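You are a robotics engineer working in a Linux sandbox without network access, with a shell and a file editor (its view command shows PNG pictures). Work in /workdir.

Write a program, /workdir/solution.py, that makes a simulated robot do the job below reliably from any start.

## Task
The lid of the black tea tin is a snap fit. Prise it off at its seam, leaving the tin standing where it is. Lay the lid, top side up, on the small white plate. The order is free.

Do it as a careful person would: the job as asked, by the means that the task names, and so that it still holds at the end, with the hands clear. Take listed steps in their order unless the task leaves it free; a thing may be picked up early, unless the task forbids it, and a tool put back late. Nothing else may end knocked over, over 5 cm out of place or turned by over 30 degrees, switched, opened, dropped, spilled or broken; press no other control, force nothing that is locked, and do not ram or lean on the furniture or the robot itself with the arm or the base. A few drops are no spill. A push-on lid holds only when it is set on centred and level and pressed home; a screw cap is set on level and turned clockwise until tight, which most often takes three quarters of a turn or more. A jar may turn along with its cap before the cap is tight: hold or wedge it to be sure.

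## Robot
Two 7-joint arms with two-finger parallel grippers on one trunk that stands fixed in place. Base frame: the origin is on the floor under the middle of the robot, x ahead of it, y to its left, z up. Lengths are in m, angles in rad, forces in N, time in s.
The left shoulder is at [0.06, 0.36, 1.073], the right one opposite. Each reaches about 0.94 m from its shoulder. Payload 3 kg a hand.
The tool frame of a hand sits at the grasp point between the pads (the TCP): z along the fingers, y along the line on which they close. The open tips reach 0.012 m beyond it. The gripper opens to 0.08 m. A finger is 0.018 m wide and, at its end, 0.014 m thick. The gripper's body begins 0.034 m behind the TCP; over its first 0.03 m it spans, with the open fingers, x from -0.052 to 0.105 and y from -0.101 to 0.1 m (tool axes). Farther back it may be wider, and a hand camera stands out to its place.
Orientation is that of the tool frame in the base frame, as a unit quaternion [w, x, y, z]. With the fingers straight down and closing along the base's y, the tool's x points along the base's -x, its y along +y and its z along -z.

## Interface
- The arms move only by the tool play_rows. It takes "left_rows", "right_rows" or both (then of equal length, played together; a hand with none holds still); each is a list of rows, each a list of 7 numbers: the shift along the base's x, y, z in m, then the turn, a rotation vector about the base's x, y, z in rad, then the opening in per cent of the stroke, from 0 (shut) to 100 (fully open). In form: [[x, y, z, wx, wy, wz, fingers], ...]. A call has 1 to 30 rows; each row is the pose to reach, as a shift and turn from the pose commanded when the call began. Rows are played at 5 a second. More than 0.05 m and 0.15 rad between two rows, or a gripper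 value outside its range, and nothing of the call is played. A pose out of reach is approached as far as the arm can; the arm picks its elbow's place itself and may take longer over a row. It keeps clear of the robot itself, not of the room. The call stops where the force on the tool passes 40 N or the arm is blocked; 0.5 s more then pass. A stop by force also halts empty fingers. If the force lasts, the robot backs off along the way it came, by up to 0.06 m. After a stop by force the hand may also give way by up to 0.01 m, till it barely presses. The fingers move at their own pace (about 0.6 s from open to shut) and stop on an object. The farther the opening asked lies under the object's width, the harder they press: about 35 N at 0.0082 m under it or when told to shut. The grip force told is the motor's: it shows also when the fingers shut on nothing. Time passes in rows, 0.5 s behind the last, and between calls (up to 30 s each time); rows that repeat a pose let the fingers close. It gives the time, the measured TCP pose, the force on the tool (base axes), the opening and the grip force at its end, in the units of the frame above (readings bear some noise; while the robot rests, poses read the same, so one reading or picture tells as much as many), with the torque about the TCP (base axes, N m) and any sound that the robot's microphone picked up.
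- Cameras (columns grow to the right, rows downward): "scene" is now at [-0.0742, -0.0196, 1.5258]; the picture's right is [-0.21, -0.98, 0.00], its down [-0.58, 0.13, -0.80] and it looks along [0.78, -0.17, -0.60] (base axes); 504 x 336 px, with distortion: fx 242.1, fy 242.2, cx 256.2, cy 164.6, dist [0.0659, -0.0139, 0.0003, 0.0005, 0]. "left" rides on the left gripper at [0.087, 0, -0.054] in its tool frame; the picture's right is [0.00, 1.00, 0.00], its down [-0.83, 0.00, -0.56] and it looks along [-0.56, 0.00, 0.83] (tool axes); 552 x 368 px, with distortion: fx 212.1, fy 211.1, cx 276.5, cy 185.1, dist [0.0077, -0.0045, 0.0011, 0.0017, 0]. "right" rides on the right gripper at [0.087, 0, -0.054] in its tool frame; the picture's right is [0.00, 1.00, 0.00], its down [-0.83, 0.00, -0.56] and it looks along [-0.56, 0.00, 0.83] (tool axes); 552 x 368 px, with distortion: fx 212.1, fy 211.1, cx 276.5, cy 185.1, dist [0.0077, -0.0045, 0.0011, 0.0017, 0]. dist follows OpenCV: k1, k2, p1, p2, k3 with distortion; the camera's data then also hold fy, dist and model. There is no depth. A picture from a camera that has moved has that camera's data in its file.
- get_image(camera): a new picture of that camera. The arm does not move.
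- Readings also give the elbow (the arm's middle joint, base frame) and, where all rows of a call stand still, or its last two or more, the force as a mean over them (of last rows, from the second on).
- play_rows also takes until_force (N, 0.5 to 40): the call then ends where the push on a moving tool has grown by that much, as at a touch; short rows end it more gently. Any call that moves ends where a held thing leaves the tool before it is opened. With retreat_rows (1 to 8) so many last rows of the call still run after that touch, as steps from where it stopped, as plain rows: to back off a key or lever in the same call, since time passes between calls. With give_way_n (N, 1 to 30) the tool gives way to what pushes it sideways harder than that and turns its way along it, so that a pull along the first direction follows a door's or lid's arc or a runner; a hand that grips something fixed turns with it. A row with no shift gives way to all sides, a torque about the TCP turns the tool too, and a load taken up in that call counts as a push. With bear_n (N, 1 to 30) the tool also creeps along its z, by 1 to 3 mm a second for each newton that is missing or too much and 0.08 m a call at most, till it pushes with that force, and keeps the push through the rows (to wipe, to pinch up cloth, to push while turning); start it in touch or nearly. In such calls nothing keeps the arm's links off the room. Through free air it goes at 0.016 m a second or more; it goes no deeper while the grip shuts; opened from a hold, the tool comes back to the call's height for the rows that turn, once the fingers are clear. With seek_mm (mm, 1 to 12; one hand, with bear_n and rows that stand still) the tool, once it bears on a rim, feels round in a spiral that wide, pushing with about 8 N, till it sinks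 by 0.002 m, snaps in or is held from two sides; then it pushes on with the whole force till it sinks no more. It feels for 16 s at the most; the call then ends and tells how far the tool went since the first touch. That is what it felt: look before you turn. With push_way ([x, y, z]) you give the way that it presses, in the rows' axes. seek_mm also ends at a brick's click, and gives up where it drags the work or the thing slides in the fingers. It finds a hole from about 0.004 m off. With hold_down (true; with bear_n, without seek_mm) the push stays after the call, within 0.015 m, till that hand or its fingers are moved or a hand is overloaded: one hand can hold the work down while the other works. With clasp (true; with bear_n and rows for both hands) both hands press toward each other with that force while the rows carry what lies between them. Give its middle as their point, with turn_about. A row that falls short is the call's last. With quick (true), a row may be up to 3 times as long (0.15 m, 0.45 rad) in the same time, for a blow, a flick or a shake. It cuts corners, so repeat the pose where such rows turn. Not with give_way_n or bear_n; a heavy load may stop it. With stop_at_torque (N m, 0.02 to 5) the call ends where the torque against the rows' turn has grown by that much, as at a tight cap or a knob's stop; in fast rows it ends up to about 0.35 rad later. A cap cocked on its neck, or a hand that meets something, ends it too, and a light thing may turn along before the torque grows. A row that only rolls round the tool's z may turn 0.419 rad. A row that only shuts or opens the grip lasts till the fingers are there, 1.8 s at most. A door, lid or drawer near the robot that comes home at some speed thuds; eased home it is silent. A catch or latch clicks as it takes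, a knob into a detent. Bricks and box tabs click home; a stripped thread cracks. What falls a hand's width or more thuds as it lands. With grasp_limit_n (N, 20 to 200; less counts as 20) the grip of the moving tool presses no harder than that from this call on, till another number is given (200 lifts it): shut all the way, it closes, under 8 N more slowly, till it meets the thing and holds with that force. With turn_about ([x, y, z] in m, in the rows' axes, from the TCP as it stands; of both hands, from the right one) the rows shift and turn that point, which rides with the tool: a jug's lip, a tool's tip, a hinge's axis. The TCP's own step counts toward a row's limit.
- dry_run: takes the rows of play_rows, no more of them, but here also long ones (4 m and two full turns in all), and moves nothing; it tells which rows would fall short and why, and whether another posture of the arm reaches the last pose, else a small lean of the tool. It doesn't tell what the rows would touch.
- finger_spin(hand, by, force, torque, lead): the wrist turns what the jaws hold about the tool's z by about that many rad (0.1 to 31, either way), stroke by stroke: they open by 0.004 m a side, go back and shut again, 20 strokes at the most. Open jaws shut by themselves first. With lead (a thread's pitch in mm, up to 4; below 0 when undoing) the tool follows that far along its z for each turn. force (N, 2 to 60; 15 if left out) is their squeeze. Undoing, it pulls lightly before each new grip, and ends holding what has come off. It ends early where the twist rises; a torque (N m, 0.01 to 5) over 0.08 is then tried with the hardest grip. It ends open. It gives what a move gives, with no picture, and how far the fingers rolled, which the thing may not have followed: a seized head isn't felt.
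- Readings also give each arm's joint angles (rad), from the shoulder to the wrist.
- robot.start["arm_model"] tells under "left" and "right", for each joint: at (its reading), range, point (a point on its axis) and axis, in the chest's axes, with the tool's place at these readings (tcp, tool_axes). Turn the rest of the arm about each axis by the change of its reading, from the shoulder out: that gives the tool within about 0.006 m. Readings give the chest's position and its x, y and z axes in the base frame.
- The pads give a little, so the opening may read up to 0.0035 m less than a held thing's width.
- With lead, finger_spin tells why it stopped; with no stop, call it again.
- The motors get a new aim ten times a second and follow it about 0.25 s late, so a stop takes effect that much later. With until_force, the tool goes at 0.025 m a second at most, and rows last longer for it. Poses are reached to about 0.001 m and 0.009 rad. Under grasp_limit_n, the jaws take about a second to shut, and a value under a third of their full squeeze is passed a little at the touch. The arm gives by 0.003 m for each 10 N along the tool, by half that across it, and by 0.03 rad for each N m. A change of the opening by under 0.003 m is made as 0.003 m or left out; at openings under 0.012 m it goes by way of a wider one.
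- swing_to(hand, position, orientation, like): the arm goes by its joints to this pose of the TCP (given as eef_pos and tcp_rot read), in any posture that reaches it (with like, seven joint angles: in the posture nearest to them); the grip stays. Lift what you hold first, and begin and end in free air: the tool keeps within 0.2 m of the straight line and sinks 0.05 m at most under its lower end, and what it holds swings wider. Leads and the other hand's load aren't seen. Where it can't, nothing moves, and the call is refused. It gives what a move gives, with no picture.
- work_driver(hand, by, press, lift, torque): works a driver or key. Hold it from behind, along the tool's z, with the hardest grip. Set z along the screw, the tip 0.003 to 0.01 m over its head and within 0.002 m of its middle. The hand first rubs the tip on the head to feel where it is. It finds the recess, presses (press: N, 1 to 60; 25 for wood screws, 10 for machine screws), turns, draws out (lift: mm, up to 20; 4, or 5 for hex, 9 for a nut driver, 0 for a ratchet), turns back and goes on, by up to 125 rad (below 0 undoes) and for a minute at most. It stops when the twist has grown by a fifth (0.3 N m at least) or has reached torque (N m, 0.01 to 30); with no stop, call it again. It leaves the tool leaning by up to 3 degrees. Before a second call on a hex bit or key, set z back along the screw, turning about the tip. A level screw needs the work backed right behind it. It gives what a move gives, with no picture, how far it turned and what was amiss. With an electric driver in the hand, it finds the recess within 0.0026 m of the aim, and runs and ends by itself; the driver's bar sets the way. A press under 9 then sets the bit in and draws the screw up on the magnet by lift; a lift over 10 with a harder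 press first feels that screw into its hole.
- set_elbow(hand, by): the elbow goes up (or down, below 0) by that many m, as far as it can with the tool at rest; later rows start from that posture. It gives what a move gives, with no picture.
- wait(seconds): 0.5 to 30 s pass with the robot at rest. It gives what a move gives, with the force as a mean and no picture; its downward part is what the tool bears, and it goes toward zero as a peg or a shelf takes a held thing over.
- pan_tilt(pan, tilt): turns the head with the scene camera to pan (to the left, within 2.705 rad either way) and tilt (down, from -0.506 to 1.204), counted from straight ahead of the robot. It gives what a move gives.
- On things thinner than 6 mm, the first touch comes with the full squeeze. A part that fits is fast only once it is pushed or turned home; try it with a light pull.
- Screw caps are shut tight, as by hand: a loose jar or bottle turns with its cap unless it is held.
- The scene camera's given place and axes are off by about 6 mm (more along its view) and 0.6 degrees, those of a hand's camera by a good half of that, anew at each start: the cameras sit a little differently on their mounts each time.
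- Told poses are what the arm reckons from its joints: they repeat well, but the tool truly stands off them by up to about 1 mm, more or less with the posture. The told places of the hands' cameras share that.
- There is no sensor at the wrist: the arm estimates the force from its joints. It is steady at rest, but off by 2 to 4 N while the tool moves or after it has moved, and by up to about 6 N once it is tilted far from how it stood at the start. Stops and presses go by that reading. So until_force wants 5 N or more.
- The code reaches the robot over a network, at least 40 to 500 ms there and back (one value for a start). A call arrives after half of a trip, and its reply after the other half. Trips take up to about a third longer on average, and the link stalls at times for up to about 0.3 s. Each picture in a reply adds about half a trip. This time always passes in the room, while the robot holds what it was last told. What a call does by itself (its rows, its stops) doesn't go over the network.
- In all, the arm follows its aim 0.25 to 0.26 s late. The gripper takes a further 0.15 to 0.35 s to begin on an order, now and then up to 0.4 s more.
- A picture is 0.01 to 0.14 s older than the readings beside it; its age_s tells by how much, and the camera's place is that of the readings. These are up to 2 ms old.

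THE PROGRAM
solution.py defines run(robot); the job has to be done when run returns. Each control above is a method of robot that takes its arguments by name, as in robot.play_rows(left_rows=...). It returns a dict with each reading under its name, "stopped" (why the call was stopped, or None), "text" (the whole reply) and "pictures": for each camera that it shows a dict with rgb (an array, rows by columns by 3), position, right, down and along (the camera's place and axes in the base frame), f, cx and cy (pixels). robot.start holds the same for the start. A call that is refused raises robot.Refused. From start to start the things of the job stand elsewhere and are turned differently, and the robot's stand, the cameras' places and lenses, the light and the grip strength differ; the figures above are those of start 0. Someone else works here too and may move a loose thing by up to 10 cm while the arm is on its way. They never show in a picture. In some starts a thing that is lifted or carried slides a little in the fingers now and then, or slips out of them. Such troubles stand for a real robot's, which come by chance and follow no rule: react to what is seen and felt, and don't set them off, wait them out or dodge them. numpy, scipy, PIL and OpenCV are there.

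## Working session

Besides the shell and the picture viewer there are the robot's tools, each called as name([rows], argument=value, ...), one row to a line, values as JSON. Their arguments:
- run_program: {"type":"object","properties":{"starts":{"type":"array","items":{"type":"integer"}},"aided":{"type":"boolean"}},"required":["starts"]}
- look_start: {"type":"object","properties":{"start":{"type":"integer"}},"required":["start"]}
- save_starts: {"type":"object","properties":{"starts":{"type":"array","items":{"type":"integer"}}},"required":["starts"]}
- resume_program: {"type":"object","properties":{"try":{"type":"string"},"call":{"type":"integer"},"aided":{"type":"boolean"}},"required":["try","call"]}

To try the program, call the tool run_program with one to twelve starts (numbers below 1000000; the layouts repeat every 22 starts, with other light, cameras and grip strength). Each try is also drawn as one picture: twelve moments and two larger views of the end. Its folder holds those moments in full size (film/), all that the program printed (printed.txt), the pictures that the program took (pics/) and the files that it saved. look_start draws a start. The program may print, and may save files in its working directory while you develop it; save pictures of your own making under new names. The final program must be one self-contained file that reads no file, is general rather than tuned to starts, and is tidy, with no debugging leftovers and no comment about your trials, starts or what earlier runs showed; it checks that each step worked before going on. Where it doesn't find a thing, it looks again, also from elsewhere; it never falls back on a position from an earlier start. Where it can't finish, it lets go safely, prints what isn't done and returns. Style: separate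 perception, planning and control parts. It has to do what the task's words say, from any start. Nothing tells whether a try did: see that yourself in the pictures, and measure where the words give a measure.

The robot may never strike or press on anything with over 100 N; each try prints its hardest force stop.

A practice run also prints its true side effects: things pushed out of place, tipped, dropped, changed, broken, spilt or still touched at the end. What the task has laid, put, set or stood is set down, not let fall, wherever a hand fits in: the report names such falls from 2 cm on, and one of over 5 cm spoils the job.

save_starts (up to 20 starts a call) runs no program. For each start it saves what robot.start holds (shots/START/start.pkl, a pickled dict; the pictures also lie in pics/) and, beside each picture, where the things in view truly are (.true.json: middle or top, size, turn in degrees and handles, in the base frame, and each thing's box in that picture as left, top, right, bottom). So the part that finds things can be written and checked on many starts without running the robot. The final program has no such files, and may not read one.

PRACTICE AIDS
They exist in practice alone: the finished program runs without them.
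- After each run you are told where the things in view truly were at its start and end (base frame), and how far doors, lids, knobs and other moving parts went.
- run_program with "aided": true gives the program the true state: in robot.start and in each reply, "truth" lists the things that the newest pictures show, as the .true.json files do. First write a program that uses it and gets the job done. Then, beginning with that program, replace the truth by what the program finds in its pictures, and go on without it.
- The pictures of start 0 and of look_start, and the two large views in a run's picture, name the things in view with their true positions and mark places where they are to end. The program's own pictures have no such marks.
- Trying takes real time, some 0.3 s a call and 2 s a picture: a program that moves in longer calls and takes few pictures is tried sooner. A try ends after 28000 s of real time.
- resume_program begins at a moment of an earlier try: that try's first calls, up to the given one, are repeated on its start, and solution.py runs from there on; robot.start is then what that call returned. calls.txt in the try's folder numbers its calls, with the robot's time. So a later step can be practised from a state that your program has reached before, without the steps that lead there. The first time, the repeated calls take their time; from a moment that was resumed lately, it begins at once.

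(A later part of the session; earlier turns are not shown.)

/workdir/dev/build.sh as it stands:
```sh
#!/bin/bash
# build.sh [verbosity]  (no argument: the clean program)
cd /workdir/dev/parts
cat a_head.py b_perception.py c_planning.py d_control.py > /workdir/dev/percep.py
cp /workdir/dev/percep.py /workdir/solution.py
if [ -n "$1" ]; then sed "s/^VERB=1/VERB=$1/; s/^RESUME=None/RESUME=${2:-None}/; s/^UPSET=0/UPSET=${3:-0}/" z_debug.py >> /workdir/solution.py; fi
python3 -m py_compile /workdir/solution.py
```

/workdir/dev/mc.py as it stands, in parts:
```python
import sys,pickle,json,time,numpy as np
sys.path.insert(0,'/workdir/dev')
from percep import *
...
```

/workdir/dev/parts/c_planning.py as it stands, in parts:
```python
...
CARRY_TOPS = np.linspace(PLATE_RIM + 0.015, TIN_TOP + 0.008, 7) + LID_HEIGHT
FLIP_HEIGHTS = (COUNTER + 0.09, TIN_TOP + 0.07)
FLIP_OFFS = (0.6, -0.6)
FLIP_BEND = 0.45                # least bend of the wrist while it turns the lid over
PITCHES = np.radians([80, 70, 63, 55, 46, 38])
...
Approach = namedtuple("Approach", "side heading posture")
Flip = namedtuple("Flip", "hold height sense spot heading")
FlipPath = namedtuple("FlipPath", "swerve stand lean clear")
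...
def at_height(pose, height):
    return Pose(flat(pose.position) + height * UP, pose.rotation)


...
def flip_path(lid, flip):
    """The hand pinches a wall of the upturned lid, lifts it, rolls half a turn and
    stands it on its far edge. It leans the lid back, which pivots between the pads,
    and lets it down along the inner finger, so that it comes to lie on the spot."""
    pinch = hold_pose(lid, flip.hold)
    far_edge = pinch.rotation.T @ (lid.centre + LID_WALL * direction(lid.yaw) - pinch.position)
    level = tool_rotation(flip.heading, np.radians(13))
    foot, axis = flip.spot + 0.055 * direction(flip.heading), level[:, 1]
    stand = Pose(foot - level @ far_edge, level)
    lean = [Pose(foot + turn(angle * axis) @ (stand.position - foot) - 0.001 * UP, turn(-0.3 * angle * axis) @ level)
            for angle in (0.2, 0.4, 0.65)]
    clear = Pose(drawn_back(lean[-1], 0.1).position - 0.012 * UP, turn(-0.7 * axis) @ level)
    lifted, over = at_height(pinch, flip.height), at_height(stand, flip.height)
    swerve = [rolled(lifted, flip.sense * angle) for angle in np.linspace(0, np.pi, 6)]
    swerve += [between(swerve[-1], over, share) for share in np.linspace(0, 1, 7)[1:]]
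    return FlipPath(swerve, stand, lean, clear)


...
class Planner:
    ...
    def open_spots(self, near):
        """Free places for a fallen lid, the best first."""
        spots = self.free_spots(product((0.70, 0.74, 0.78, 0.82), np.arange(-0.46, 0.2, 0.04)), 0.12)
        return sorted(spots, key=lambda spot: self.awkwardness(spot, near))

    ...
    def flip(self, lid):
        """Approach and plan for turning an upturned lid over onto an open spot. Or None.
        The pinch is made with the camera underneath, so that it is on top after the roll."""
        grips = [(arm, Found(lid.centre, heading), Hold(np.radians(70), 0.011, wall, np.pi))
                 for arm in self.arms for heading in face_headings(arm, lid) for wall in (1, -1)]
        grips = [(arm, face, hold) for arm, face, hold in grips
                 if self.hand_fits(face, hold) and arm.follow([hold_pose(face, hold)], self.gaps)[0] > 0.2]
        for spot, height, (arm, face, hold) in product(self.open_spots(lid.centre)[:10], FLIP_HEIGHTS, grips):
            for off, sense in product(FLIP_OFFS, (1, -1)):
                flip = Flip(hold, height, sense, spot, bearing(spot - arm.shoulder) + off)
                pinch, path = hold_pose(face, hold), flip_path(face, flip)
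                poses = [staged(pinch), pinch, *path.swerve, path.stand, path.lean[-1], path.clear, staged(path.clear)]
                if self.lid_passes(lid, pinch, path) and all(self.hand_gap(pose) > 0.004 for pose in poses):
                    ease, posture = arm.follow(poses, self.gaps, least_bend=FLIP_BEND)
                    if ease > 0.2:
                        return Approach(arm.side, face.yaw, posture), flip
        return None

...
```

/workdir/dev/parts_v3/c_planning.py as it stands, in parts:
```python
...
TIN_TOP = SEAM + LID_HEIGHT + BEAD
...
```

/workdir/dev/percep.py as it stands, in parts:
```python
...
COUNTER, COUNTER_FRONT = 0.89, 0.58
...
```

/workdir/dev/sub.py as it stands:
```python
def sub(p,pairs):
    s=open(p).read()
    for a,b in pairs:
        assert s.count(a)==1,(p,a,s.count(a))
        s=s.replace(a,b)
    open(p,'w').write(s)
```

```bash
cd /workdir && cp -r dev/parts dev/parts_v5 && cat > /tmp/e.py <<'E'
import sys; sys.path.insert(0,'/workdir/dev')
from sub import sub
sub('/workdir/dev/parts/c_planning.py',[
("""FLIP_HEIGHTS = (COUNTER + 0.09, TIN_TOP + 0.07)
FLIP_OFFS = (0.6, -0.6)
""","""FLIP_HEIGHT = COUNTER + 0.09    # low, so that a lid that slips meanwhile does not roll far
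FLIP_OFFS = (0.6, -0.6, 1.1, -1.1)  # headings off the arm's line, in which the wrist stays bent
"""),
('"hold height sense spot heading"','"hold sense spot heading"'),
("at_height(pinch, flip.height), at_height(stand, flip.height)","at_height(pinch, FLIP_HEIGHT), at_height(stand, FLIP_HEIGHT)"),
("for spot, height, (arm, face, hold) in product(self.open_spots(lid.centre)[:10], FLIP_HEIGHTS, grips):","for spot, (arm, face, hold) in product(self.open_spots(lid.centre)[:10], grips):"),
("Flip(hold, height, sense,","Flip(hold, sense,"),
])
E
python3 /tmp/e.py; grep -n "height" dev/parts/z_*.py dev/mc.py; cat dev/parts/z_edge.py dev/edge.sh dev/ls.sh; cat dev/mc.py; cat dev/parts/z_debug.py
```

```text
RECOVER=__REC__
_lay=Job.lay; _D=[0]
def _elay(self,hand,drop,hold):
    if _D[0]: return _lay(self,hand,drop,hold)
    _D[0]=1; rng=np.random.default_rng(int(self.plan.tin[0]*1e7)); j=int(rng.integers(0,2))
    path=carry_path(self.lid,drop,hold,self.plan.tin); hand.move(path[0],.1)
    way=unit(flat(drop.centre-self.lid.centre)); s=rng.uniform(0,.015)
    rows=[hand.row(shifted(path[0],(s+.02*k)*way)) for k in range(1,6)]
    for r in rows[j:]: r[6]=100.
    hand.jaws=100.; self.link.call('play_rows',**{hand.side+'_rows':rows}); hand.aim=hand.pose
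    self.link.call('wait',seconds=1); L=_T['lid']
    _log('CASE j',j,'s%.3f'%s,'dtin %.0f'%(1000*np.linalg.norm(flat(np.array(L['centre'])-self.plan.tin))),_tr('lid'),_tr('tea tin'))
    if not RECOVER: raise SystemExit
    raise Trouble('released')
Job.lay=_elay
_r2=_run
def _run(robot):
    try: _r2(robot)
    except SystemExit: pass
#!/bin/bash
/workdir/dev/build.sh 2; sed "s/__REC__/$1/" /workdir/dev/parts/z_edge.py >> /workdir/solution.py; python3 -m py_compile /workdir/solution.py
#!/bin/bash
# one line per start: stages and troubles
cd /workdir; for d in runs/$1_*; do python3 - $d <<'P'
import sys,re
o=[]
for l in open(sys.argv[1]+'/log.txt'):
    if m:=re.search(r'stage (\w+) (\w)\w* heading \S+ pitch (\S+)',l): o.append(m[1]+':'+m[2])
    elif 'left the tool' in l:
        if '!!' not in l: o.append('SLIP')
    elif '!!' in l: o.append('!'+re.sub(r".*Trouble \(.",'',l).strip()[:48]+'!')
    elif 'leant' in l: o.append('LEANT')
    elif 'CASE' in l: o.append('['+re.search(r'dtin.*?\)',l)[0]+']' if 'dtin' in l else 'CASE')
    elif l.startswith('end'): o.append(l.strip())
print(sys.argv[1][5:],' '.join(o)[:int(900)])
P
done
import sys,pickle,json,time,numpy as np
sys.path.insert(0,'/workdir/dev')
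from percep import *
from multiprocessing import Pool
def layout(s):
    st=pickle.load(open(f'/workdir/shots/{s}/start.pkl','rb')); t=json.load(open(f'/workdir/shots/{s}/pics/000_scene.true.json'))
    t={x['name']:x for x in (t if isinstance(t,list) else t['things'])}
    return st,flat(t['tea tin']['centre']),flat(t['side plate']['centre'])
def one(a):
    s,k=a; st,tin,plate=layout(s); rng=np.random.default_rng(s*100+k)
    pl=Planner([ArmModel(st,x) for x in SIDES]); pl.tin,pl.plate=tin,plate
    while True:
        u=rng.uniform(.15,1); p=tin+u*(plate-tin)+np.r_[rng.normal(0,.02+.05*(1-u),2),0]
        if np.linalg.norm(p-tin)>.088 and p[0]>.62: break
    up='inside' if rng.random()<.6 else 'top'; lid=Found(p+(COUNTER+LID_HEIGHT)*UP,rng.uniform(0,1.57)); steps=[]; t0=time.time(); ok=False; p0=p; up0=up
    r=np.linalg.norm(p-plate)
    if r<.02: lid=Found(p+(PLATE_WELL+LID_HEIGHT)*UP,lid.yaw)
    elif r<.14:
        n=pl.nudge(lid,np.zeros(3))
        if not n: return s,k,False,np.round(p0[:2],2),up0,['no nudge r%.3f'%r],time.time()-t0
        path=n[1]; way=unit(flat(path[-1].position-path[2].position)); tip=flat(path[-1].position+path[-1].rotation@[-FINGER_HALF,0,TIP]); e=tip+.057*way
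        steps.append('nudge%d'%np.degrees(np.arcsin(-path[0].rotation[2,2]))+n[0].side[0])
        if np.linalg.norm(e-plate)<.07: lid=Found(plate-.01*way+(PLATE_WELL+LID_HEIGHT)*UP,lid.yaw)
        else: lid=Found(plate+.146*unit(e-plate)+(COUNTER+LID_HEIGHT)*UP,lid.yaw)
    if not pl.stroke([lid.centre-(LID_HEIGHT-LID_STEP)*UP]): return s,k,False,np.round(p0[:2],2),up0,steps+['no feel',np.round(lid.centre[:2],2)],time.time()-t0
    for _ in range(8):
        onp=np.linalg.norm(flat(lid.centre-plate))<.05
        if up=='top' and (pl.carry(lid) or onp): ok=True; break
        if up=='inside' and not onp and (f:=pl.flip(lid)):
            lid=Found(f[1].spot+LID_HEIGHT*UP,f[1].heading); up='top'; steps.append('flip'); continue
        sl=pl.slide(lid,up,True); nm='slide'
        if not sl and up=='inside' and (l:=pl.fetch(lid)):
            lid=l[2]; steps.append('fetch' if onp else 'FETCH'); continue
        if not sl: sl=pl.slide(lid,up,False); nm='ANYSLIDE'
        if sl:
            pl.bad_spots.append(lid.centre); P=sl[1][-1]; lid=Found(flat(P.position+P.rotation@[-FINGER_HALF,0,TIP])+(COUNTER+LID_HEIGHT)*UP+np.r_[rng.normal(0,.008,2),0],lid.yaw+rng.normal(0,.12)); steps.append(nm); continue
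        steps.append(('stuck',up,np.round(lid.centre[:2],2).tolist())); break
    return s,k,ok,np.round(p0[:2],2),up0,steps,time.time()-t0
if __name__=='__main__':
    n=int(sys.argv[1]); L=eval(sys.argv[2]) if len(sys.argv)>2 else range(22)
    with Pool(2) as p: R=p.map(one,[(s,k) for s in L for k in range(n)],1)
    print('ok',sum(r[2] for r in R),'of',len(R),'time mean %.1f max %.1f'%(np.mean([r[6] for r in R]),max(r[6] for r in R)))
    for r in R:
        if not r[2] or len(r[5])>3 or any(x in('FETCH','ANYSLIDE') for x in map(str,r[5])): print(*r[:6],'%.0fs'%r[6])


# ---- development logging
import pickle as _pk, sys as _sys
np.set_printoptions(precision=4, suppress=True, linewidth=200)
_T={}; _P=[]; _N=[0]; _V=[]
VERB=1
_LOG=[]
def _log(*a): _LOG.append(' '.join(str(x) for x in a))
def _tr(name):
    t=_T.get(name)
    return '' if not t else '%s(%d %d %d-%d y%d t%d)'%(name[:3],round(t['centre'][0]*1000),round(t['centre'][1]*1000),round(t['foot_top_z'][0]*1000),round(t['foot_top_z'][1]*1000),t['yaw'],t['tilt'])
_call=Link.call
def _lcall(self,name,**a):
    r=_call(self,name,**a); _N[0]+=1
    for t in r.get('truth',[]) or []: _T[t['name']]=t
    ex=[x[:110] for x in r['text'].split('\n') if not x.startswith(('left','right','chest','head p','clock'))]
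    if ex and name!='get_image': _log('  #%d t%.0f'%(_N[0],self.state['clock']),name,ex,_tr('lid'))
    p=_T.get('side plate')
    if p and (not _P or np.abs(np.array(p['centre'])-_P[-1]).max()>.002): _P.append(np.array(p['centre'])); _log('  #%d PLATE'%_N[0],name,_tr('side plate'),_tr('lid'))
    return r
Link.call=_lcall
def _wrap_find(fn,name):
    def w(view,*a,**k):
        r=fn(view,*a,**k); t=_T.get(name); c=None if r is None else getattr(r,'centre',r)
        _V.append((name,{**view.picture,'rgb':np.asarray(view.picture['rgb'])},view.position,view.axes,view.free>0,a,t,None if r is None else tuple(r)))
        if c is None: s='none'
        elif t: s='err %.1f %.1f'%tuple((c-t['centre'])[:2]*1000)+(' yaw %.1f'%np.degrees(wrap(r.yaw-np.radians(t['yaw']),np.pi/2)) if name=='lid' else '')
        else: s='%.1f %.1f'%tuple(c[:2]*1000)+(' yaw %.1f'%np.degrees(r.yaw) if name=='lid' else '')
        if VERB>1 or c is None: _log('  #%d v%d find %s camz %.2f:'%(_N[0],len(_V)-1,name,view.position[2]),s)
        return r
    return w
_tl=track_lid; _tw=_wrap_find(lambda v,l:_tl(v,Found(*l)),'lid'); track_lid=lambda v,l:_tw(v,tuple(l))
find_lid=_wrap_find(find_lid,'lid'); find_plate=_wrap_find(find_plate,'side plate')
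_fc=find_cutlery
def find_cutlery(*a):
    r=_fc(*a)
    if r: _log('  cutlery',np.round(r[4][:2],2),'%.0f'%np.degrees(bearing(r[8]-r[0])),_tr('table spoon'))
    return r
_sc=sits_cocked
def sits_cocked(view,lid):
    r=_sc(view,lid)
    _V.append(('lid',{**view.picture,'rgb':np.asarray(view.picture['rgb'])},view.position,view.axes,view.free>0,('cock',tuple(lid)),_T.get('lid'),tuple(lid)))
    _log('  #%d v%d SITS'%(_N[0],len(_V)-1),r,_tr('lid')); return r
_sj=Hand.set_jaws
def _set(self,o):
    e0=self.aim.rotation[:,1]@(self.pose.position-self.aim.position); _sj(self,o); s=self.link.state; e=self.aim.rotation[:,1]@(self.pose.position-self.aim.position)
    if VERB>1 or o in (0,92): _log('  #%d jaws %d %s o%.1f g%.0f z%.4f ez%.1f ey%.1f>%.1f Fz%.1f'%(_N[0],o,self.side,self.opening*1000,s[self.side+'_grasp_force'],self.pose.position[2],(self.pose.position-self.aim.position)[2]*1000,e0*1000,e*1000,s[self.side+'_wrist_force'][2]),_tr('lid'))
Hand.set_jaws=_set
_se=Hand.settle; _mv=Hand.move; _E=[None]
def _mv2(self,pose,*a,**k):
    _mv(self,pose,*a,**k)
    if _E[0] is not None: _E[0].append((self.pose.position-pose.position)[2]*1000)
def _se2(self,*a,**k):
    _E[0]=[]
    try: _se(self,*a,**k)
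    finally:
        _log('  #%d settle ez'%_N[0],' '.join('%.1f'%e for e in _E[0]),'Fz %.0f'%self.link.state[self.side+'_wrist_force'][2]); _E[0]=None
Hand.settle=_se2; Hand.move=_mv2
_stage=Job.stage
def _st(self,ap,pose):
    f=_sys._getframe(1); nm=f.f_code.co_name
    if nm in('fingertips','handling'): nm=f.f_back.f_back.f_code.co_name
    _log('#%d stage %s %s heading %.0f pitch %.0f'%(_N[0],nm,ap.side,np.degrees(ap.heading),np.degrees(np.arcsin(-pose.rotation[2,2]))), 'side_up',self.side_up,'t%.0f'%self.link.state['clock'],_tr('lid'))
    return _stage(self,ap,pose)
Job.stage=_st
_ltt=Hand.lower_to_touch
def _lt(self,*a):
    r=_ltt(self,*a); P=self.pose; _log('  #%d touch %s tipz %.4f F'%(_N[0],r,(P.position+P.rotation@[-FINGER_HALF,0,TIP])[2]),np.round(self.link.state[self.side+'_wrist_force'],1),_tr('lid')); return r
Hand.lower_to_touch=_lt
_fol=Hand.follow
def _fo(self,poses,*a,**k):
    try: _fol(self,poses,*a,**k)
    finally:
        if _sys._getframe(1).f_code.co_name in('flip','slide','nudge'): _log('  #%d followed z%.4f o%.1f F'%(_N[0],self.pose.position[2],self.opening*1000),np.round(self.link.state[self.side+'_wrist_force'],1),_tr('lid'),_tr('side plate'),'sw%.2f q6 %.2f'%(self.arm.swivel(self.posture[None])[0],self.posture[5]))
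Hand.follow=_fo
RESUME=None
UPSET=0
if UPSET:
    _ns=Job.next_step; _U=[0]
    def _uns(self):
        if _U[0] or self.side_up!='inside': return _ns(self)
        pl=self.plan; holds=[Hold(p,.006,w) for p,w in product(PITCHES,(1,-1))]
        leg=next(filter(None,(pl.leg(a,self.lid,flat(pl.plate)+PLATE_WELL*UP,DEMANDS[3]._replace(shortfall=UPSET/1000),holds) for a in pl.arms)))
        self.carry(*leg); _U[0]=1; self.side_up=None
    Job.next_step=_uns
if RESUME:
    _ji=Job.__init__
    def _jinit(self,robot):
        class R:
            def __getattr__(s,k): return getattr(robot,k)
        r=R(); st=dict(robot.start); pics={}
        for c in SIDES:
            rep=robot.get_image(camera=c); pics[c]=rep['pictures'][c]; st.update(rep)
        st['pictures']=pics; r.start=st
        _ji(self,r); self.link.lid_loose=self.lid_handled=True; self.side_up=None; self.plan.tin=np.array([*RESUME[:2],0.])
        if len(RESUME)>3: self.tip_heading=np.radians(RESUME[2]); return
        if len(RESUME)>2: self.tip_heading=np.radians(RESUME[2]); self.lid_handled=False; self.side_up='top'
    Job.__init__=_jinit
_tinit=Trouble.__init__
def _ti(self,*a):
    _tinit(self,*a); _log('  #%d !! %s'%(_N[0],type(self).__name__),str(a)[:150])
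Trouble.__init__=_ti
_run=run
def run(robot):
    for t in robot.start.get('truth',[]) or []: _T[t['name']]=t
    try: _run(robot)
    finally:
        _log('end',_tr('lid'),_tr('tea tin'))
        _pk.dump(_V,open('views.pkl','wb')); open('log.txt','w').write('\n'.join(_LOG)+'\n')
        print('troubles',sum('!!' in l for l in _LOG))
```

```bash
cd /workdir && export OMP_NUM_THREADS=1 && dev/build.sh && time python3 dev/mc.py 3 2>&1 | tail -20; dev/edge.sh 1
```

```text
ok 61 of 66 time mean 7.0 max 33.8
1 2 True [0.88 0.1 ] inside ['FETCH', 'flip'] 17s
2 0 True [ 0.7  -0.02] inside ['nudge46l', 'ANYSLIDE', 'slide', 'flip'] 25s
9 0 False [0.75 0.07] top ['no feel', array([0.75, 0.07])] 3s
9 2 True [0.76 0.17] inside ['FETCH', 'flip'] 23s
11 2 True [0.75 0.01] inside ['slide', 'slide', 'slide', 'FETCH', 'flip'] 19s
15 0 False [ 0.95 -0.07] top ['no feel', array([ 0.95, -0.07])] 0s
15 1 False [ 0.92 -0.16] inside ['no feel', array([ 0.92, -0.16])] 1s
17 1 True [ 0.74 -0.1 ] inside ['nudge79r', 'FETCH', 'flip'] 34s
21 1 False [ 0.86 -0.04] inside ['no nudge r0.135'] 0s
21 2 False [ 0.78 -0.04] top [('stuck', 'top', [0.78, -0.04])] 6s
real	3m52.165s
user	7m33.390s
sys	0m0.268s
```

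run_program(starts=[33,23,24,25,27,28,29,31,32,34,36,40], aided=true)

```text
start 33: the program ran to its end; ended at 514 s after 232 calls; force stops 0; side effects: none; picture: runs/081_start33/film.png
truly, at the start (base frame, m): tea tin middle [0.723, -0.128, 0.946], turned 149.0 degrees; lid middle [0.723, -0.128, 0.997], turned 149.0 degrees; side plate middle [0.689, 0.185, 0.9], turned -47.0 degrees; gas range oven dial middle [0.555, 0.447, 0.803], turned to 0.0 degrees (shut 0.0, open 260.0); table spoon middle [0.846, -0.352, 0.895], turned -90.0 degrees
truly, at the end (base frame, m): tea tin middle [0.723, -0.128, 0.946], turned 149.0 degrees; lid middle [0.688, 0.207, 0.905], turned 166.0 degrees; side plate middle [0.678, 0.212, 0.9], turned -60.0 degrees
truly, parts that move: gas range oven dial turns from 0 (shut) to 260 (open) degrees: 0 at the start, 0 to 0 on the way, 0 at the end; pot cabinet drawer slides from 0 (shut) to 390 (open) mm: 0 at the start, 0 to 0 on the way, 0 at the end; gas range front right knob turns from 0 (shut) to 160 (open) degrees: 0 at the start, 0 to 0 on the way, 0 at the end
troubles 2

start 23: the program ran to its end; ended at 342 s after 164 calls; force stops 0; side effects: none; picture: runs/081_start23/film.png
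truly, at the start (base frame, m): tea tin middle [0.742, -0.035, 0.946], turned 178.0 degrees; lid middle [0.742, -0.035, 0.997], turned 178.0 degrees; side plate middle [0.816, 0.237, 0.9], turned 109.0 degrees; table spoon middle [0.639, -0.302, 0.895], turned -90.0 degrees; gas range oven dial middle [0.555, 0.498, 0.803], turned to 0.0 degrees (shut 0.0, open 260.0)
truly, at the end (base frame, m): tea tin middle [0.741, -0.036, 0.946], turned 178.0 degrees; lid middle [0.812, 0.236, 0.905], turned 170.0 degrees; side plate middle [0.816, 0.237, 0.9], turned 109.0 degrees
truly, parts that move: gas range oven dial turns from 0 (shut) to 260 (open) degrees: 0 at the start, 0 to 0 on the way, 0 at the end; pot cabinet drawer slides from 0 (shut) to 390 (open) mm: 0 at the start, 0 to 0 on the way, 0 at the end
troubles 1

start 24: the program ran to its end; ended at 1056 s after 449 calls; force stops 0; side effects: toast plate was pushed out of place; tea tin/cap was dropped, not set down; picture: runs/081_start24/film.png
truly, at the start (base frame, m): tea tin middle [0.711, -0.149, 0.946], turned -57.0 degrees; lid middle [0.711, -0.149, 0.997], turned -57.0 degrees; side plate middle [0.719, 0.056, 0.9], turned -20.0 degrees; gas range oven dial middle [0.555, 0.398, 0.803], turned to 0.0 degrees (shut 0.0, open 260.0); table spoon middle [0.736, -0.402, 0.895], turned -90.0 degrees
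truly, at the end (base frame, m): tea tin middle [0.711, -0.149, 0.946], turned -57.0 degrees; lid middle [0.717, 0.005, 0.905], turned -28.0 degrees; side plate middle [0.717, 0.006, 0.9], turned 60.0 degrees
truly, parts that move: gas range oven dial turns from 0 (shut) to 260 (open) degrees: 0 at the start, 0 to 0 on the way, 0 at the end; pot cabinet drawer slides from 0 (shut) to 390 (open) mm: 0 at the start, 0 to 0 on the way, 0 at the end
troubles 6

start 25: the program ran to its end; ended at 537 s after 250 calls; force stops 0; side effects: none; picture: runs/081_start25/film.png
truly, at the start (base frame, m): tea tin middle [0.737, -0.021, 0.946], turned 20.0 degrees; lid middle [0.737, -0.021, 0.997], turned 20.0 degrees; side plate middle [0.969, 0.244, 0.9], turned -52.0 degrees; table spoon middle [0.802, -0.226, 0.895], turned -90.0 degrees
truly, at the end (base frame, m): tea tin middle [0.738, -0.021, 0.946], turned 20.0 degrees; lid middle [0.969, 0.241, 0.905], turned -8.0 degrees; side plate middle [0.969, 0.244, 0.9], turned -52.0 degrees
truly, parts that move: pot cabinet drawer slides from 0 (shut) to 390 (open) mm: 0 at the start, 0 to 0 on the way, 0 at the end; gas range oven dial turns from 0 (shut) to 260 (open) degrees: 0 at the start, 0 to 0 on the way, 0 at the end
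troubles 1

start 27: the program ran to its end; ended at 388 s after 178 calls; force stops 0; side effects: none; picture: runs/081_start27/film.png
truly, at the start (base frame, m): tea tin middle [0.727, -0.117, 0.946], turned 135.0 degrees; lid middle [0.727, -0.117, 0.997], turned 135.0 degrees; side plate middle [0.789, 0.239, 0.9], turned -178.0 degrees; table spoon middle [0.706, -0.352, 0.895], turned -90.0 degrees; gas range oven dial middle [0.555, 0.447, 0.803], turned to 0.0 degrees (shut 0.0, open 260.0)
truly, at the end (base frame, m): tea tin middle [0.726, -0.116, 0.946], turned 134.0 degrees; lid middle [0.801, 0.23, 0.905], turned 80.0 degrees; side plate middle [0.802, 0.229, 0.9], turned 174.0 degrees
truly, parts that move: gas range oven dial turns from 0 (shut) to 260 (open) degrees: 0 at the start, 0 to 0 on the way, 0 at the end; pot cabinet drawer slides from 0 (shut) to 390 (open) mm: 0 at the start, 0 to 0 on the way, 0 at the end
troubles 1

start 28: the program ran to its end; ended at 899 s after 416 calls; force stops 0; side effects: none; picture: runs/081_start28/film.png
truly, at the start (base frame, m): tea tin middle [0.81, -0.063, 0.946], turned 23.0 degrees; lid middle [0.81, -0.063, 0.997], turned 23.0 degrees; side plate middle [0.688, 0.249, 0.9], turned 93.0 degrees; table spoon middle [0.802, -0.196, 0.895], turned -90.0 degrees; pot cabinet drawer middle [0.762, -0.118, 0.762], slid to 0.0 (shut 0.0, open 0.39)
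truly, at the end (base frame, m): tea tin middle [0.81, -0.063, 0.946], turned 22.0 degrees; lid middle [0.685, 0.248, 0.905], turned -45.0 degrees; side plate middle [0.688, 0.249, 0.9], turned 93.0 degrees
truly, parts that move: pot cabinet drawer slides from 0 (shut) to 390 (open) mm: 0 at the start, 0 to 0 on the way, 0 at the end; gas range oven dial turns from 0 (shut) to 260 (open) degrees: 0 at the start, 0 to 0 on the way, 0 at the end; gas range front right knob turns from 0 (shut) to 160 (open) degrees: 0 at the start, 0 to 0 on the way, 0 at the end
troubles 6

start 29: the program ran to its end; ended at 390 s after 183 calls; force stops 0; side effects: none; picture: runs/081_start29/film.png
truly, at the start (base frame, m): tea tin middle [0.748, -0.297, 0.946], turned 162.0 degrees; lid middle [0.748, -0.297, 0.997], turned 162.0 degrees; side plate middle [0.674, 0.063, 0.9], turned -134.0 degrees
truly, at the end (base frame, m): tea tin middle [0.747, -0.296, 0.946], turned 162.0 degrees; lid middle [0.724, 0.118, 0.905], turned 126.0 degrees; side plate middle [0.728, 0.119, 0.9], turned -138.0 degrees
truly, parts that move: pot cabinet drawer slides from 0 (shut) to 390 (open) mm: 0 at the start, 0 to 0 on the way, 0 at the end; gas range oven dial turns from 0 (shut) to 260 (open) degrees: 0 at the start, 0 to 0 on the way, 0 at the end
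troubles 1

start 31: the program ran to its end; ended at 1734 s after 787 calls; force stops 0; side effects: tea tin/cap on the floor; tea tin/cap was dropped, not set down; picture: runs/081_start31/film.png
truly, at the start (base frame, m): tea tin middle [0.667, 0.093, 0.946], turned -136.0 degrees; lid middle [0.667, 0.093, 0.997], turned -136.0 degrees; side plate middle [0.954, 0.226, 0.9], turned -79.0 degrees; table spoon middle [0.852, -0.103, 0.895], turned -90.0 degrees
truly, at the end (base frame, m): tea tin middle [0.666, 0.093, 0.946], turned -135.0 degrees; lid middle [0.36, 0.011, 0.009], turned -82.0 degrees; side plate middle [0.954, 0.226, 0.9], turned -79.0 degrees
truly, parts that move: pot cabinet drawer slides from 0 (shut) to 390 (open) mm: 0 at the start, 0 to 0 on the way, 0 at the end; gas range oven dial turns from 0 (shut) to 260 (open) degrees: 0 at the start, 0 to 0 on the way, 0 at the end
Not done: the lid is not laid on the plate; the lid was not felt where it was seen.
troubles 16

start 32: the program ran to its end; ended at 502 s after 202 calls; force stops 0; side effects: none; picture: runs/081_start32/film.png
truly, at the start (base frame, m): tea tin middle [0.829, -0.031, 0.946], turned 54.0 degrees; lid middle [0.829, -0.031, 0.997], turned 54.0 degrees; side plate middle [0.842, 0.275, 0.9], turned 10.0 degrees; table spoon middle [0.802, -0.174, 0.895], turned -90.0 degrees
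truly, at the end (base frame, m): tea tin middle [0.829, -0.031, 0.946], turned 53.0 degrees; lid middle [0.841, 0.275, 0.905], turned 84.0 degrees; side plate middle [0.842, 0.275, 0.9], turned 10.0 degrees
truly, parts that move: pot cabinet drawer slides from 0 (shut) to 390 (open) mm: 0 at the start, 0 to 0 on the way, 0 at the end; gas range oven dial turns from 0 (shut) to 260 (open) degrees: 0 at the start, 0 to 0 on the way, 0 at the end
troubles 1

start 34: the program ran to its end; ended at 385 s after 148 calls; force stops 0; side effects: none; picture: runs/081_start34/film.png
truly, at the start (base frame, m): tea tin middle [0.677, -0.078, 0.946], turned 36.0 degrees; lid middle [0.677, -0.078, 0.997], turned 36.0 degrees; side plate middle [0.948, 0.119, 0.9], turned -134.0 degrees
truly, at the end (base frame, m): tea tin middle [0.677, -0.078, 0.946], turned 35.0 degrees; lid middle [0.949, 0.115, 0.905], turned 75.0 degrees; side plate middle [0.948, 0.119, 0.9], turned -134.0 degrees
truly, parts that move: pot cabinet drawer slides from 0 (shut) to 390 (open) mm: 0 at the start, 0 to 0 on the way, 0 at the end; gas range oven dial turns from 0 (shut) to 260 (open) degrees: 0 at the start, 0 to 0 on the way, 0 at the end
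troubles 1

start 36: the program ran to its end; ended at 1061 s after 422 calls; force stops 0; side effects: none; picture: runs/081_start36/film.png
truly, at the start (base frame, m): tea tin middle [0.785, -0.074, 0.946], turned -132.0 degrees; lid middle [0.785, -0.074, 0.997], turned -132.0 degrees; side plate middle [0.697, 0.211, 0.9], turned 125.0 degrees; table spoon middle [0.802, -0.321, 0.895], turned -90.0 degrees; gas range oven dial middle [0.555, 0.397, 0.803], turned to 0.0 degrees (shut 0.0, open 260.0); pot cabinet drawer middle [0.762, -0.168, 0.762], slid to 0.0 (shut 0.0, open 0.39)
truly, at the end (base frame, m): tea tin middle [0.786, -0.075, 0.946], turned -131.0 degrees; lid middle [0.696, 0.207, 0.905], turned -48.0 degrees; side plate middle [0.697, 0.211, 0.9], turned 125.0 degrees
truly, parts that move: gas range oven dial turns from 0 (shut) to 260 (open) degrees: 0 at the start, 0 to 0 on the way, 0 at the end; pot cabinet drawer slides from 0 (shut) to 390 (open) mm: 0 at the start, 0 to 0 on the way, 0 at the end; gas range front right knob turns from 0 (shut) to 160 (open) degrees: 0 at the start, 0 to 0 on the way, 0 at the end
troubles 2

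start 40: the program ran to its end; ended at 363 s after 164 calls; force stops 0; side effects: none; picture: runs/081_start40/film.png
truly, at the start (base frame, m): tea tin middle [0.79, -0.119, 0.946], turned -3.0 degrees; lid middle [0.79, -0.119, 0.997], turned -3.0 degrees; side plate middle [0.898, 0.292, 0.9], turned -146.0 degrees
truly, at the end (base frame, m): tea tin middle [0.79, -0.119, 0.946], turned -3.0 degrees; lid middle [0.895, 0.292, 0.905], turned -94.0 degrees; side plate middle [0.898, 0.292, 0.9], turned -146.0 degrees
truly, parts that move: pot cabinet drawer slides from 0 (shut) to 390 (open) mm: 0 at the start, 0 to 0 on the way, 0 at the end; gas range oven dial turns from 0 (shut) to 260 (open) degrees: 0 at the start, 0 to 0 on the way, 0 at the end
troubles 1
```

```bash
cd /workdir; dev/ls.sh 081; grep -v "find\|settle\|jaws" runs/081_start31/log.txt | cut -c1-210 | head -70
```

```text
081_start23 prise:l carry:l [dtin 132 lid(751 95 890-908 y172 t180)] !released',)! feel:l slide:r flip:r feel:l carry:l end lid(812 236 896-914 y170 t0) tea(741 -36 890-1003 y178 t0)
081_start24 prise:l carry:r [dtin 135 lid(712 -14 895-935 y71 t166)] !released',)! nudge:l nudge:l nudge:r feel:r carry:r SLIP feel:r carry:r flip:r feel:r carry:r !the fingers did not get round the lid',)! feel:r carry:r SLIP feel:r carry:l SLIP feel:l carry:l SLIP feel:r carry:l end lid(717 5 896-914 y-28 t0) tea(711 -149 890-1003 y-57 t0)
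081_start25 prise:l carry:l [dtin 275 lid(924 178 894-940 y42 t163)] !released',)! nudge:l nudge:l nudge:l feel:l carry:l carry:l flip:l feel:l carry:l end lid(969 241 896-914 y-8 t0) tea(738 -21 890-1003 y20 t0)
081_start27 prise:r carry:l [dtin 287 lid(803 158 894-942 y-53 t163)] !released',)! nudge:l nudge:l feel:l flip:r feel:l carry:l end lid(801 230 896-914 y80 t0) tea(726 -116 890-1003 y134 t0)
081_start28 prise:l carry:l [dtin 176 lid(729 96 890-908 y22 t180)] !released',)! feel:l slide:l slide:l flip:l SLIP feel:l flip:r SLIP feel:r flip:r feel:r carry:r SLIP feel:r carry:r SLIP feel:l carry:r !the right hand did not get where it should (fell! nudge:l nudge:l feel:l carry:l end lid(685 248 896-914 y-45 t0) tea(810 -63 890-1003 y22 t0)
081_start29 prise:r carry:r [dtin 292 lid(929 -71 890-908 y-100 t180)] !released',)! feel:r slide:r flip:l feel:r carry:r end lid(724 118 896-914 y126 t0) tea(747 -296 890-1003 y162 t0)
081_start31 prise:l carry:l [dtin 139 lid(791 143 890-908 y43 t180)] !released',)! feel:l slide:l flip:r feel:r carry:r SLIP feel:r carry:r SLIP feel:l carry:l SLIP feel:l !the lid was not felt where it was seen',)! feel:l carry:l !the lid is no longer where it was seen',)! feel:l !the lid was not felt where it was seen',)! feel:l !the lid was not felt where it was seen',)! feel:l !the lid was not felt where it was seen',)! feel:l carry:l !the lid is no longer where it was seen',)! feel:l !the lid was not felt where it was seen',)! feel:l !the lid was not felt where it was seen',)! feel:l !the lid was not felt where it was seen',)! feel:l !the lid was not felt where it was seen',)! feel:l !the lid was not felt where it was seen',)! feel:l !the lid was not felt where it was seen',)! end lid(360 11 0-18 y-82 t180) tea(666 93 890-1003 y-135 t0)
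081_start32 prise:r carry:l [dtin 1 lid(829 -31 1014-1033 y52 t0)] !released',)! nudge:l feel:l slide:l slide:l flip:r feel:l carry:l end lid(841 275 896-914 y84 t0) tea(829 -31 890-1003 y53 t0)
081_start33 prise:r carry:l [dtin 166 lid(736 37 890-908 y-162 t180)] !released',)! feel:l slide:l slide:l flip:r feel:l carry:l SLIP nudge:l feel:l carry:l end lid(688 207 896-914 y166 t0) tea(723 -128 890-1003 y149 t0)
081_start34 prise:l carry:l [dtin 144 lid(779 21 890-908 y-106 t180)] !released',)! feel:l flip:l feel:l carry:l end lid(949 115 896-914 y75 t0) tea(677 -78 890-1003 y35 t0)
081_start36 prise:r carry:l [dtin 228 lid(750 152 894-940 y-68 t164)] !released',)! nudge:l nudge:l nudge:l nudge:l nudge:l nudge:l nudge:l nudge:l nudge:l feel:l slide:l carry:l !the fingers did not get round the lid',)! nudge:l nudge:l feel:l slide:l carry:l flip:r feel:r carry:r end lid(696 207 896-914 y-48 t0) tea(786 -75 890-1003 y-131 t0)
081_start40 prise:r carry:l [dtin 148 lid(856 12 890-908 y-56 t180)] !released',)! feel:l slide:l flip:l feel:l carry:l end lid(895 292 896-914 y-94 t0) tea(790 -119 890-1003 y-3 t0)
  #1 PLATE play_rows sid(954 226 890-910 y-79 t0) lid(667 93 988-1006 y-136 t0)
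#7 stage prise left heading -45 pitch -0 side_up top t11 lid(667 93 988-1006 y-136 t0)
  #18 t27 play_rows ['heard: pop'] lid(666 93 989-1007 y-134 t0)
  #29 v5 SITS False lid(666 93 989-1007 y-135 t0)
#36 stage carry left heading 45 pitch 46 side_up top t54 lid(666 93 989-1007 y-135 t0)
CASE j 1 s0.015 dtin 139 lid(791 143 890-908 y43 t180) tea(666 93 890-1003 y-135 t0)
  #54 !! Trouble ('released',)
#66 stage feel left heading 12 pitch 80 side_up None t102 lid(791 143 890-908 y43 t180)
  #71 t121 play_rows ['stopped in row 28 (left hand): the force on the tool changed by as much as was asked; the commanded pose now l'] lid(791 143 890-908 y43 t180)
  #71 touch True tipz 0.8928 F [ 1.  -0.9  4.7] lid(791 143 890-908 y43 t180)
#84 stage slide left heading -17 pitch 80 side_up inside t146 lid(791 143 890-908 y43 t180)
  #89 t182 play_rows ['stopped in row 27 (left hand): the force on the tool changed by as much as was asked; the commanded pose now l'] lid(791 143 890-908 y43 t180)
  #89 touch True tipz 0.8930 F [-0.7 -2.2  2.9] lid(791 143 890-908 y43 t180)
  #91 followed z0.9062 o0.0 F [0.  2.8 7.8] lid(769 -92 890-908 y-6 t180) sid(954 226 890-910 y-79 t0) sw0.05 q6 1.09
#101 stage flip right heading -4 pitch 70 side_up inside t214 lid(768 -94 890-908 y-5 t180)
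  #108 touch False tipz 0.9010 F [-0.6  1.7 -1.2] lid(768 -94 890-908 y-5 t180)
  #111 followed z0.9501 o2.5 F [ 0.4  0.4 -1.5] lid(837 -114 902-985 y-14 t83) sid(954 226 890-910 y-79 t0) sw0.24 q6 0.87
  #112 t244 play_rows ['stopped in row 13 (right hand): the force on the tool changed by as much as was asked; the commanded pose now '] lid(837 -115 893-976 y-13 t83)
  #112 touch True tipz 0.9295 F [ 1.8  0.4 -0.3] lid(837 -115 893-976 y-13 t83)
#125 stage feel right heading 20 pitch 80 side_up None t276 lid(795 -96 890-912 y-20 t2)
  #130 t295 play_rows ['stopped in row 16 (right hand): the force on the tool changed by as much as was asked; the commanded pose now '] lid(795 -96 890-912 y-20 t2)
  #130 touch True tipz 0.9103 F [2.7 0.7 0.2] lid(795 -96 890-912 y-20 t2)
#140 stage carry right heading -20 pitch 80 side_up top t316 lid(795 -96 890-912 y-20 t2)
  #158 t350 play_rows ['stopped in row 5 (right hand): the held thing left the tool; the commanded pose is now the measured one'] lid(795 -95 890-912 y-22 t2)
  #158 !! Trouble ('the right hand did not get where it should (stopped in row 5 (right hand): the held thing left the tool; the commanded pose is now the measured one)
#168 stage feel right heading 20 pitch 80 side_up None t369 lid(795 -95 890-912 y-22 t2)
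  #174 t388 play_rows ['stopped in row 16 (right hand): the force on the tool changed by as much as was asked; the commanded pose now '] lid(795 -95 890-912 y-22 t2)
  #174 touch True tipz 0.9105 F [1.1 2.6 1. ] lid(795 -95 890-912 y-22 t2)
#184 stage carry right heading -23 pitch 80 side_up top t409 lid(795 -95 890-912 y-23 t2)
  #199 t443 play_rows ['stopped in row 14 (right hand): the held thing left the tool; the commanded pose is now the measured one'] lid(730 -69 890-909 y14 t1)
  #199 !! Trouble ('the right hand did not get where it should (stopped in row 14 (right hand): the held thing left the tool; the commanded pose is now the measured one
#209 stage feel left heading -33 pitch 80 side_up None t464 lid(730 -69 890-908 y14 t0)
  #217 t487 play_rows ['stopped in row 17 (left hand): the force on the tool changed by as much as was asked; the commanded pose now l'] lid(730 -69 890-908 y14 t0)
  #217 touch True tipz 0.9077 F [ 1.1 -1.5  5.7] lid(730 -69 890-908 y14 t0)
#227 stage carry left heading 14 pitch 38 side_up top t507 lid(730 -69 890-908 y14 t0)
  #247 t546 play_rows ['stopped in row 7 (left hand): the held thing left the tool; the commanded pose is now the measured one'] lid(465 -94 176-272 y83 t89)
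  #247 !! Trouble ('the left hand did not get where it should (stopped in row 7 (left hand): the held thing left the tool; the commanded pose is now the measured one)',
  #248 t548 play_rows ['heard: thud'] lid(360 11 0-18 y-82 t180)
#280 stage feel left heading -24 pitch 80 side_up None t610 lid(360 11 0-18 y-82 t180)
  #290 touch False tipz 0.9971 F [-1.9 -1.   3.9] lid(360 11 0-18 y-82 t180)
  #290 !! Trouble ('the lid was not felt where it was seen',)
#323 stage feel left heading -24 pitch 80 side_up None t703 lid(360 11 0-18 y-82 t180)
  #330 t723 play_rows ['stopped in row 23 (left hand): the force on the tool changed by as much as was asked; the commanded pose now l'] lid(360 11 0-18 y-82 t180)
  #330 touch True tipz 1.0125 F [0.5 0.4 5.4] lid(360 11 0-18 y-82 t180)
#363 stage carry left heading 14 pitch 46 side_up top t791 lid(360 11 0-18 y-82 t180)
  #365 !! Trouble ('the lid is no longer where it was seen',)
#395 stage feel left heading -24 pitch 80 side_up None t854 lid(360 11 0-18 y-82 t180)
  #401 touch False tipz 0.9975 F [-1.8 -1.   3.3] lid(360 11 0-18 y-82 t180)
  #401 !! Trouble ('the lid was not felt where it was seen',)
#434 stage feel left heading -24 pitch 80 side_up None t942 lid(360 11 0-18 y-82 t180)
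  #440 touch False tipz 0.9974 F [-1.5 -1.8  3.9] lid(360 11 0-18 y-82 t180)
  #440 !! Trouble ('the lid was not felt where it was seen',)
#473 stage feel left heading -24 pitch 80 side_up None t1030 lid(360 11 0-18 y-82 t180)
  #479 touch False tipz 0.9973 F [ 0.3 -1.7  3.6] lid(360 11 0-18 y-82 t180)
  #479 !! Trouble ('the lid was not felt where it was seen',)
#512 stage feel left heading -24 pitch 80 side_up None t1118 lid(360 11 0-18 y-82 t180)
  #517 t1134 play_rows ['stopped in row 11 (left hand): the force on the tool changed by as much as was asked; the commanded pose now l'] lid(360 11 0-18 y-82 t180)
  #517 touch True tipz 1.0266 F [-0.6 -4.   3.3] lid(360 11 0-18 y-82 t180)
#550 stage carry left heading 14 pitch 46 side_up top t1200 lid(360 11 0-18 y-82 t180)
  #552 !! Trouble ('the lid is no longer where it was seen',)
#582 stage feel left heading -24 pitch 80 side_up None t1264 lid(360 11 0-18 y-82 t180)
  #588 touch False tipz 0.9975 F [-2.1 -2.6  2.8] lid(360 11 0-18 y-82 t180)
  #588 !! Trouble ('the lid was not felt where it was seen',)
#621 stage feel left heading -24 pitch 80 side_up None t1351 lid(360 11 0-18 y-82 t180)
  #627 touch False tipz 0.9978 F [-0.6 -1.5  3. ] lid(360 11 0-18 y-82 t180)
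  #627 !! Trouble ('the lid was not felt where it was seen',)
#660 stage feel left heading -24 pitch 80 side_up None t1439 lid(360 11 0-18 y-82 t180)
  #666 touch False tipz 0.9975 F [ 0.5 -1.9  2.9] lid(360 11 0-18 y-82 t180)
  #666 !! Trouble ('the lid was not felt where it was seen',)
#699 stage feel left heading -24 pitch 80 side_up None t1526 lid(360 11 0-18 y-82 t180)
```

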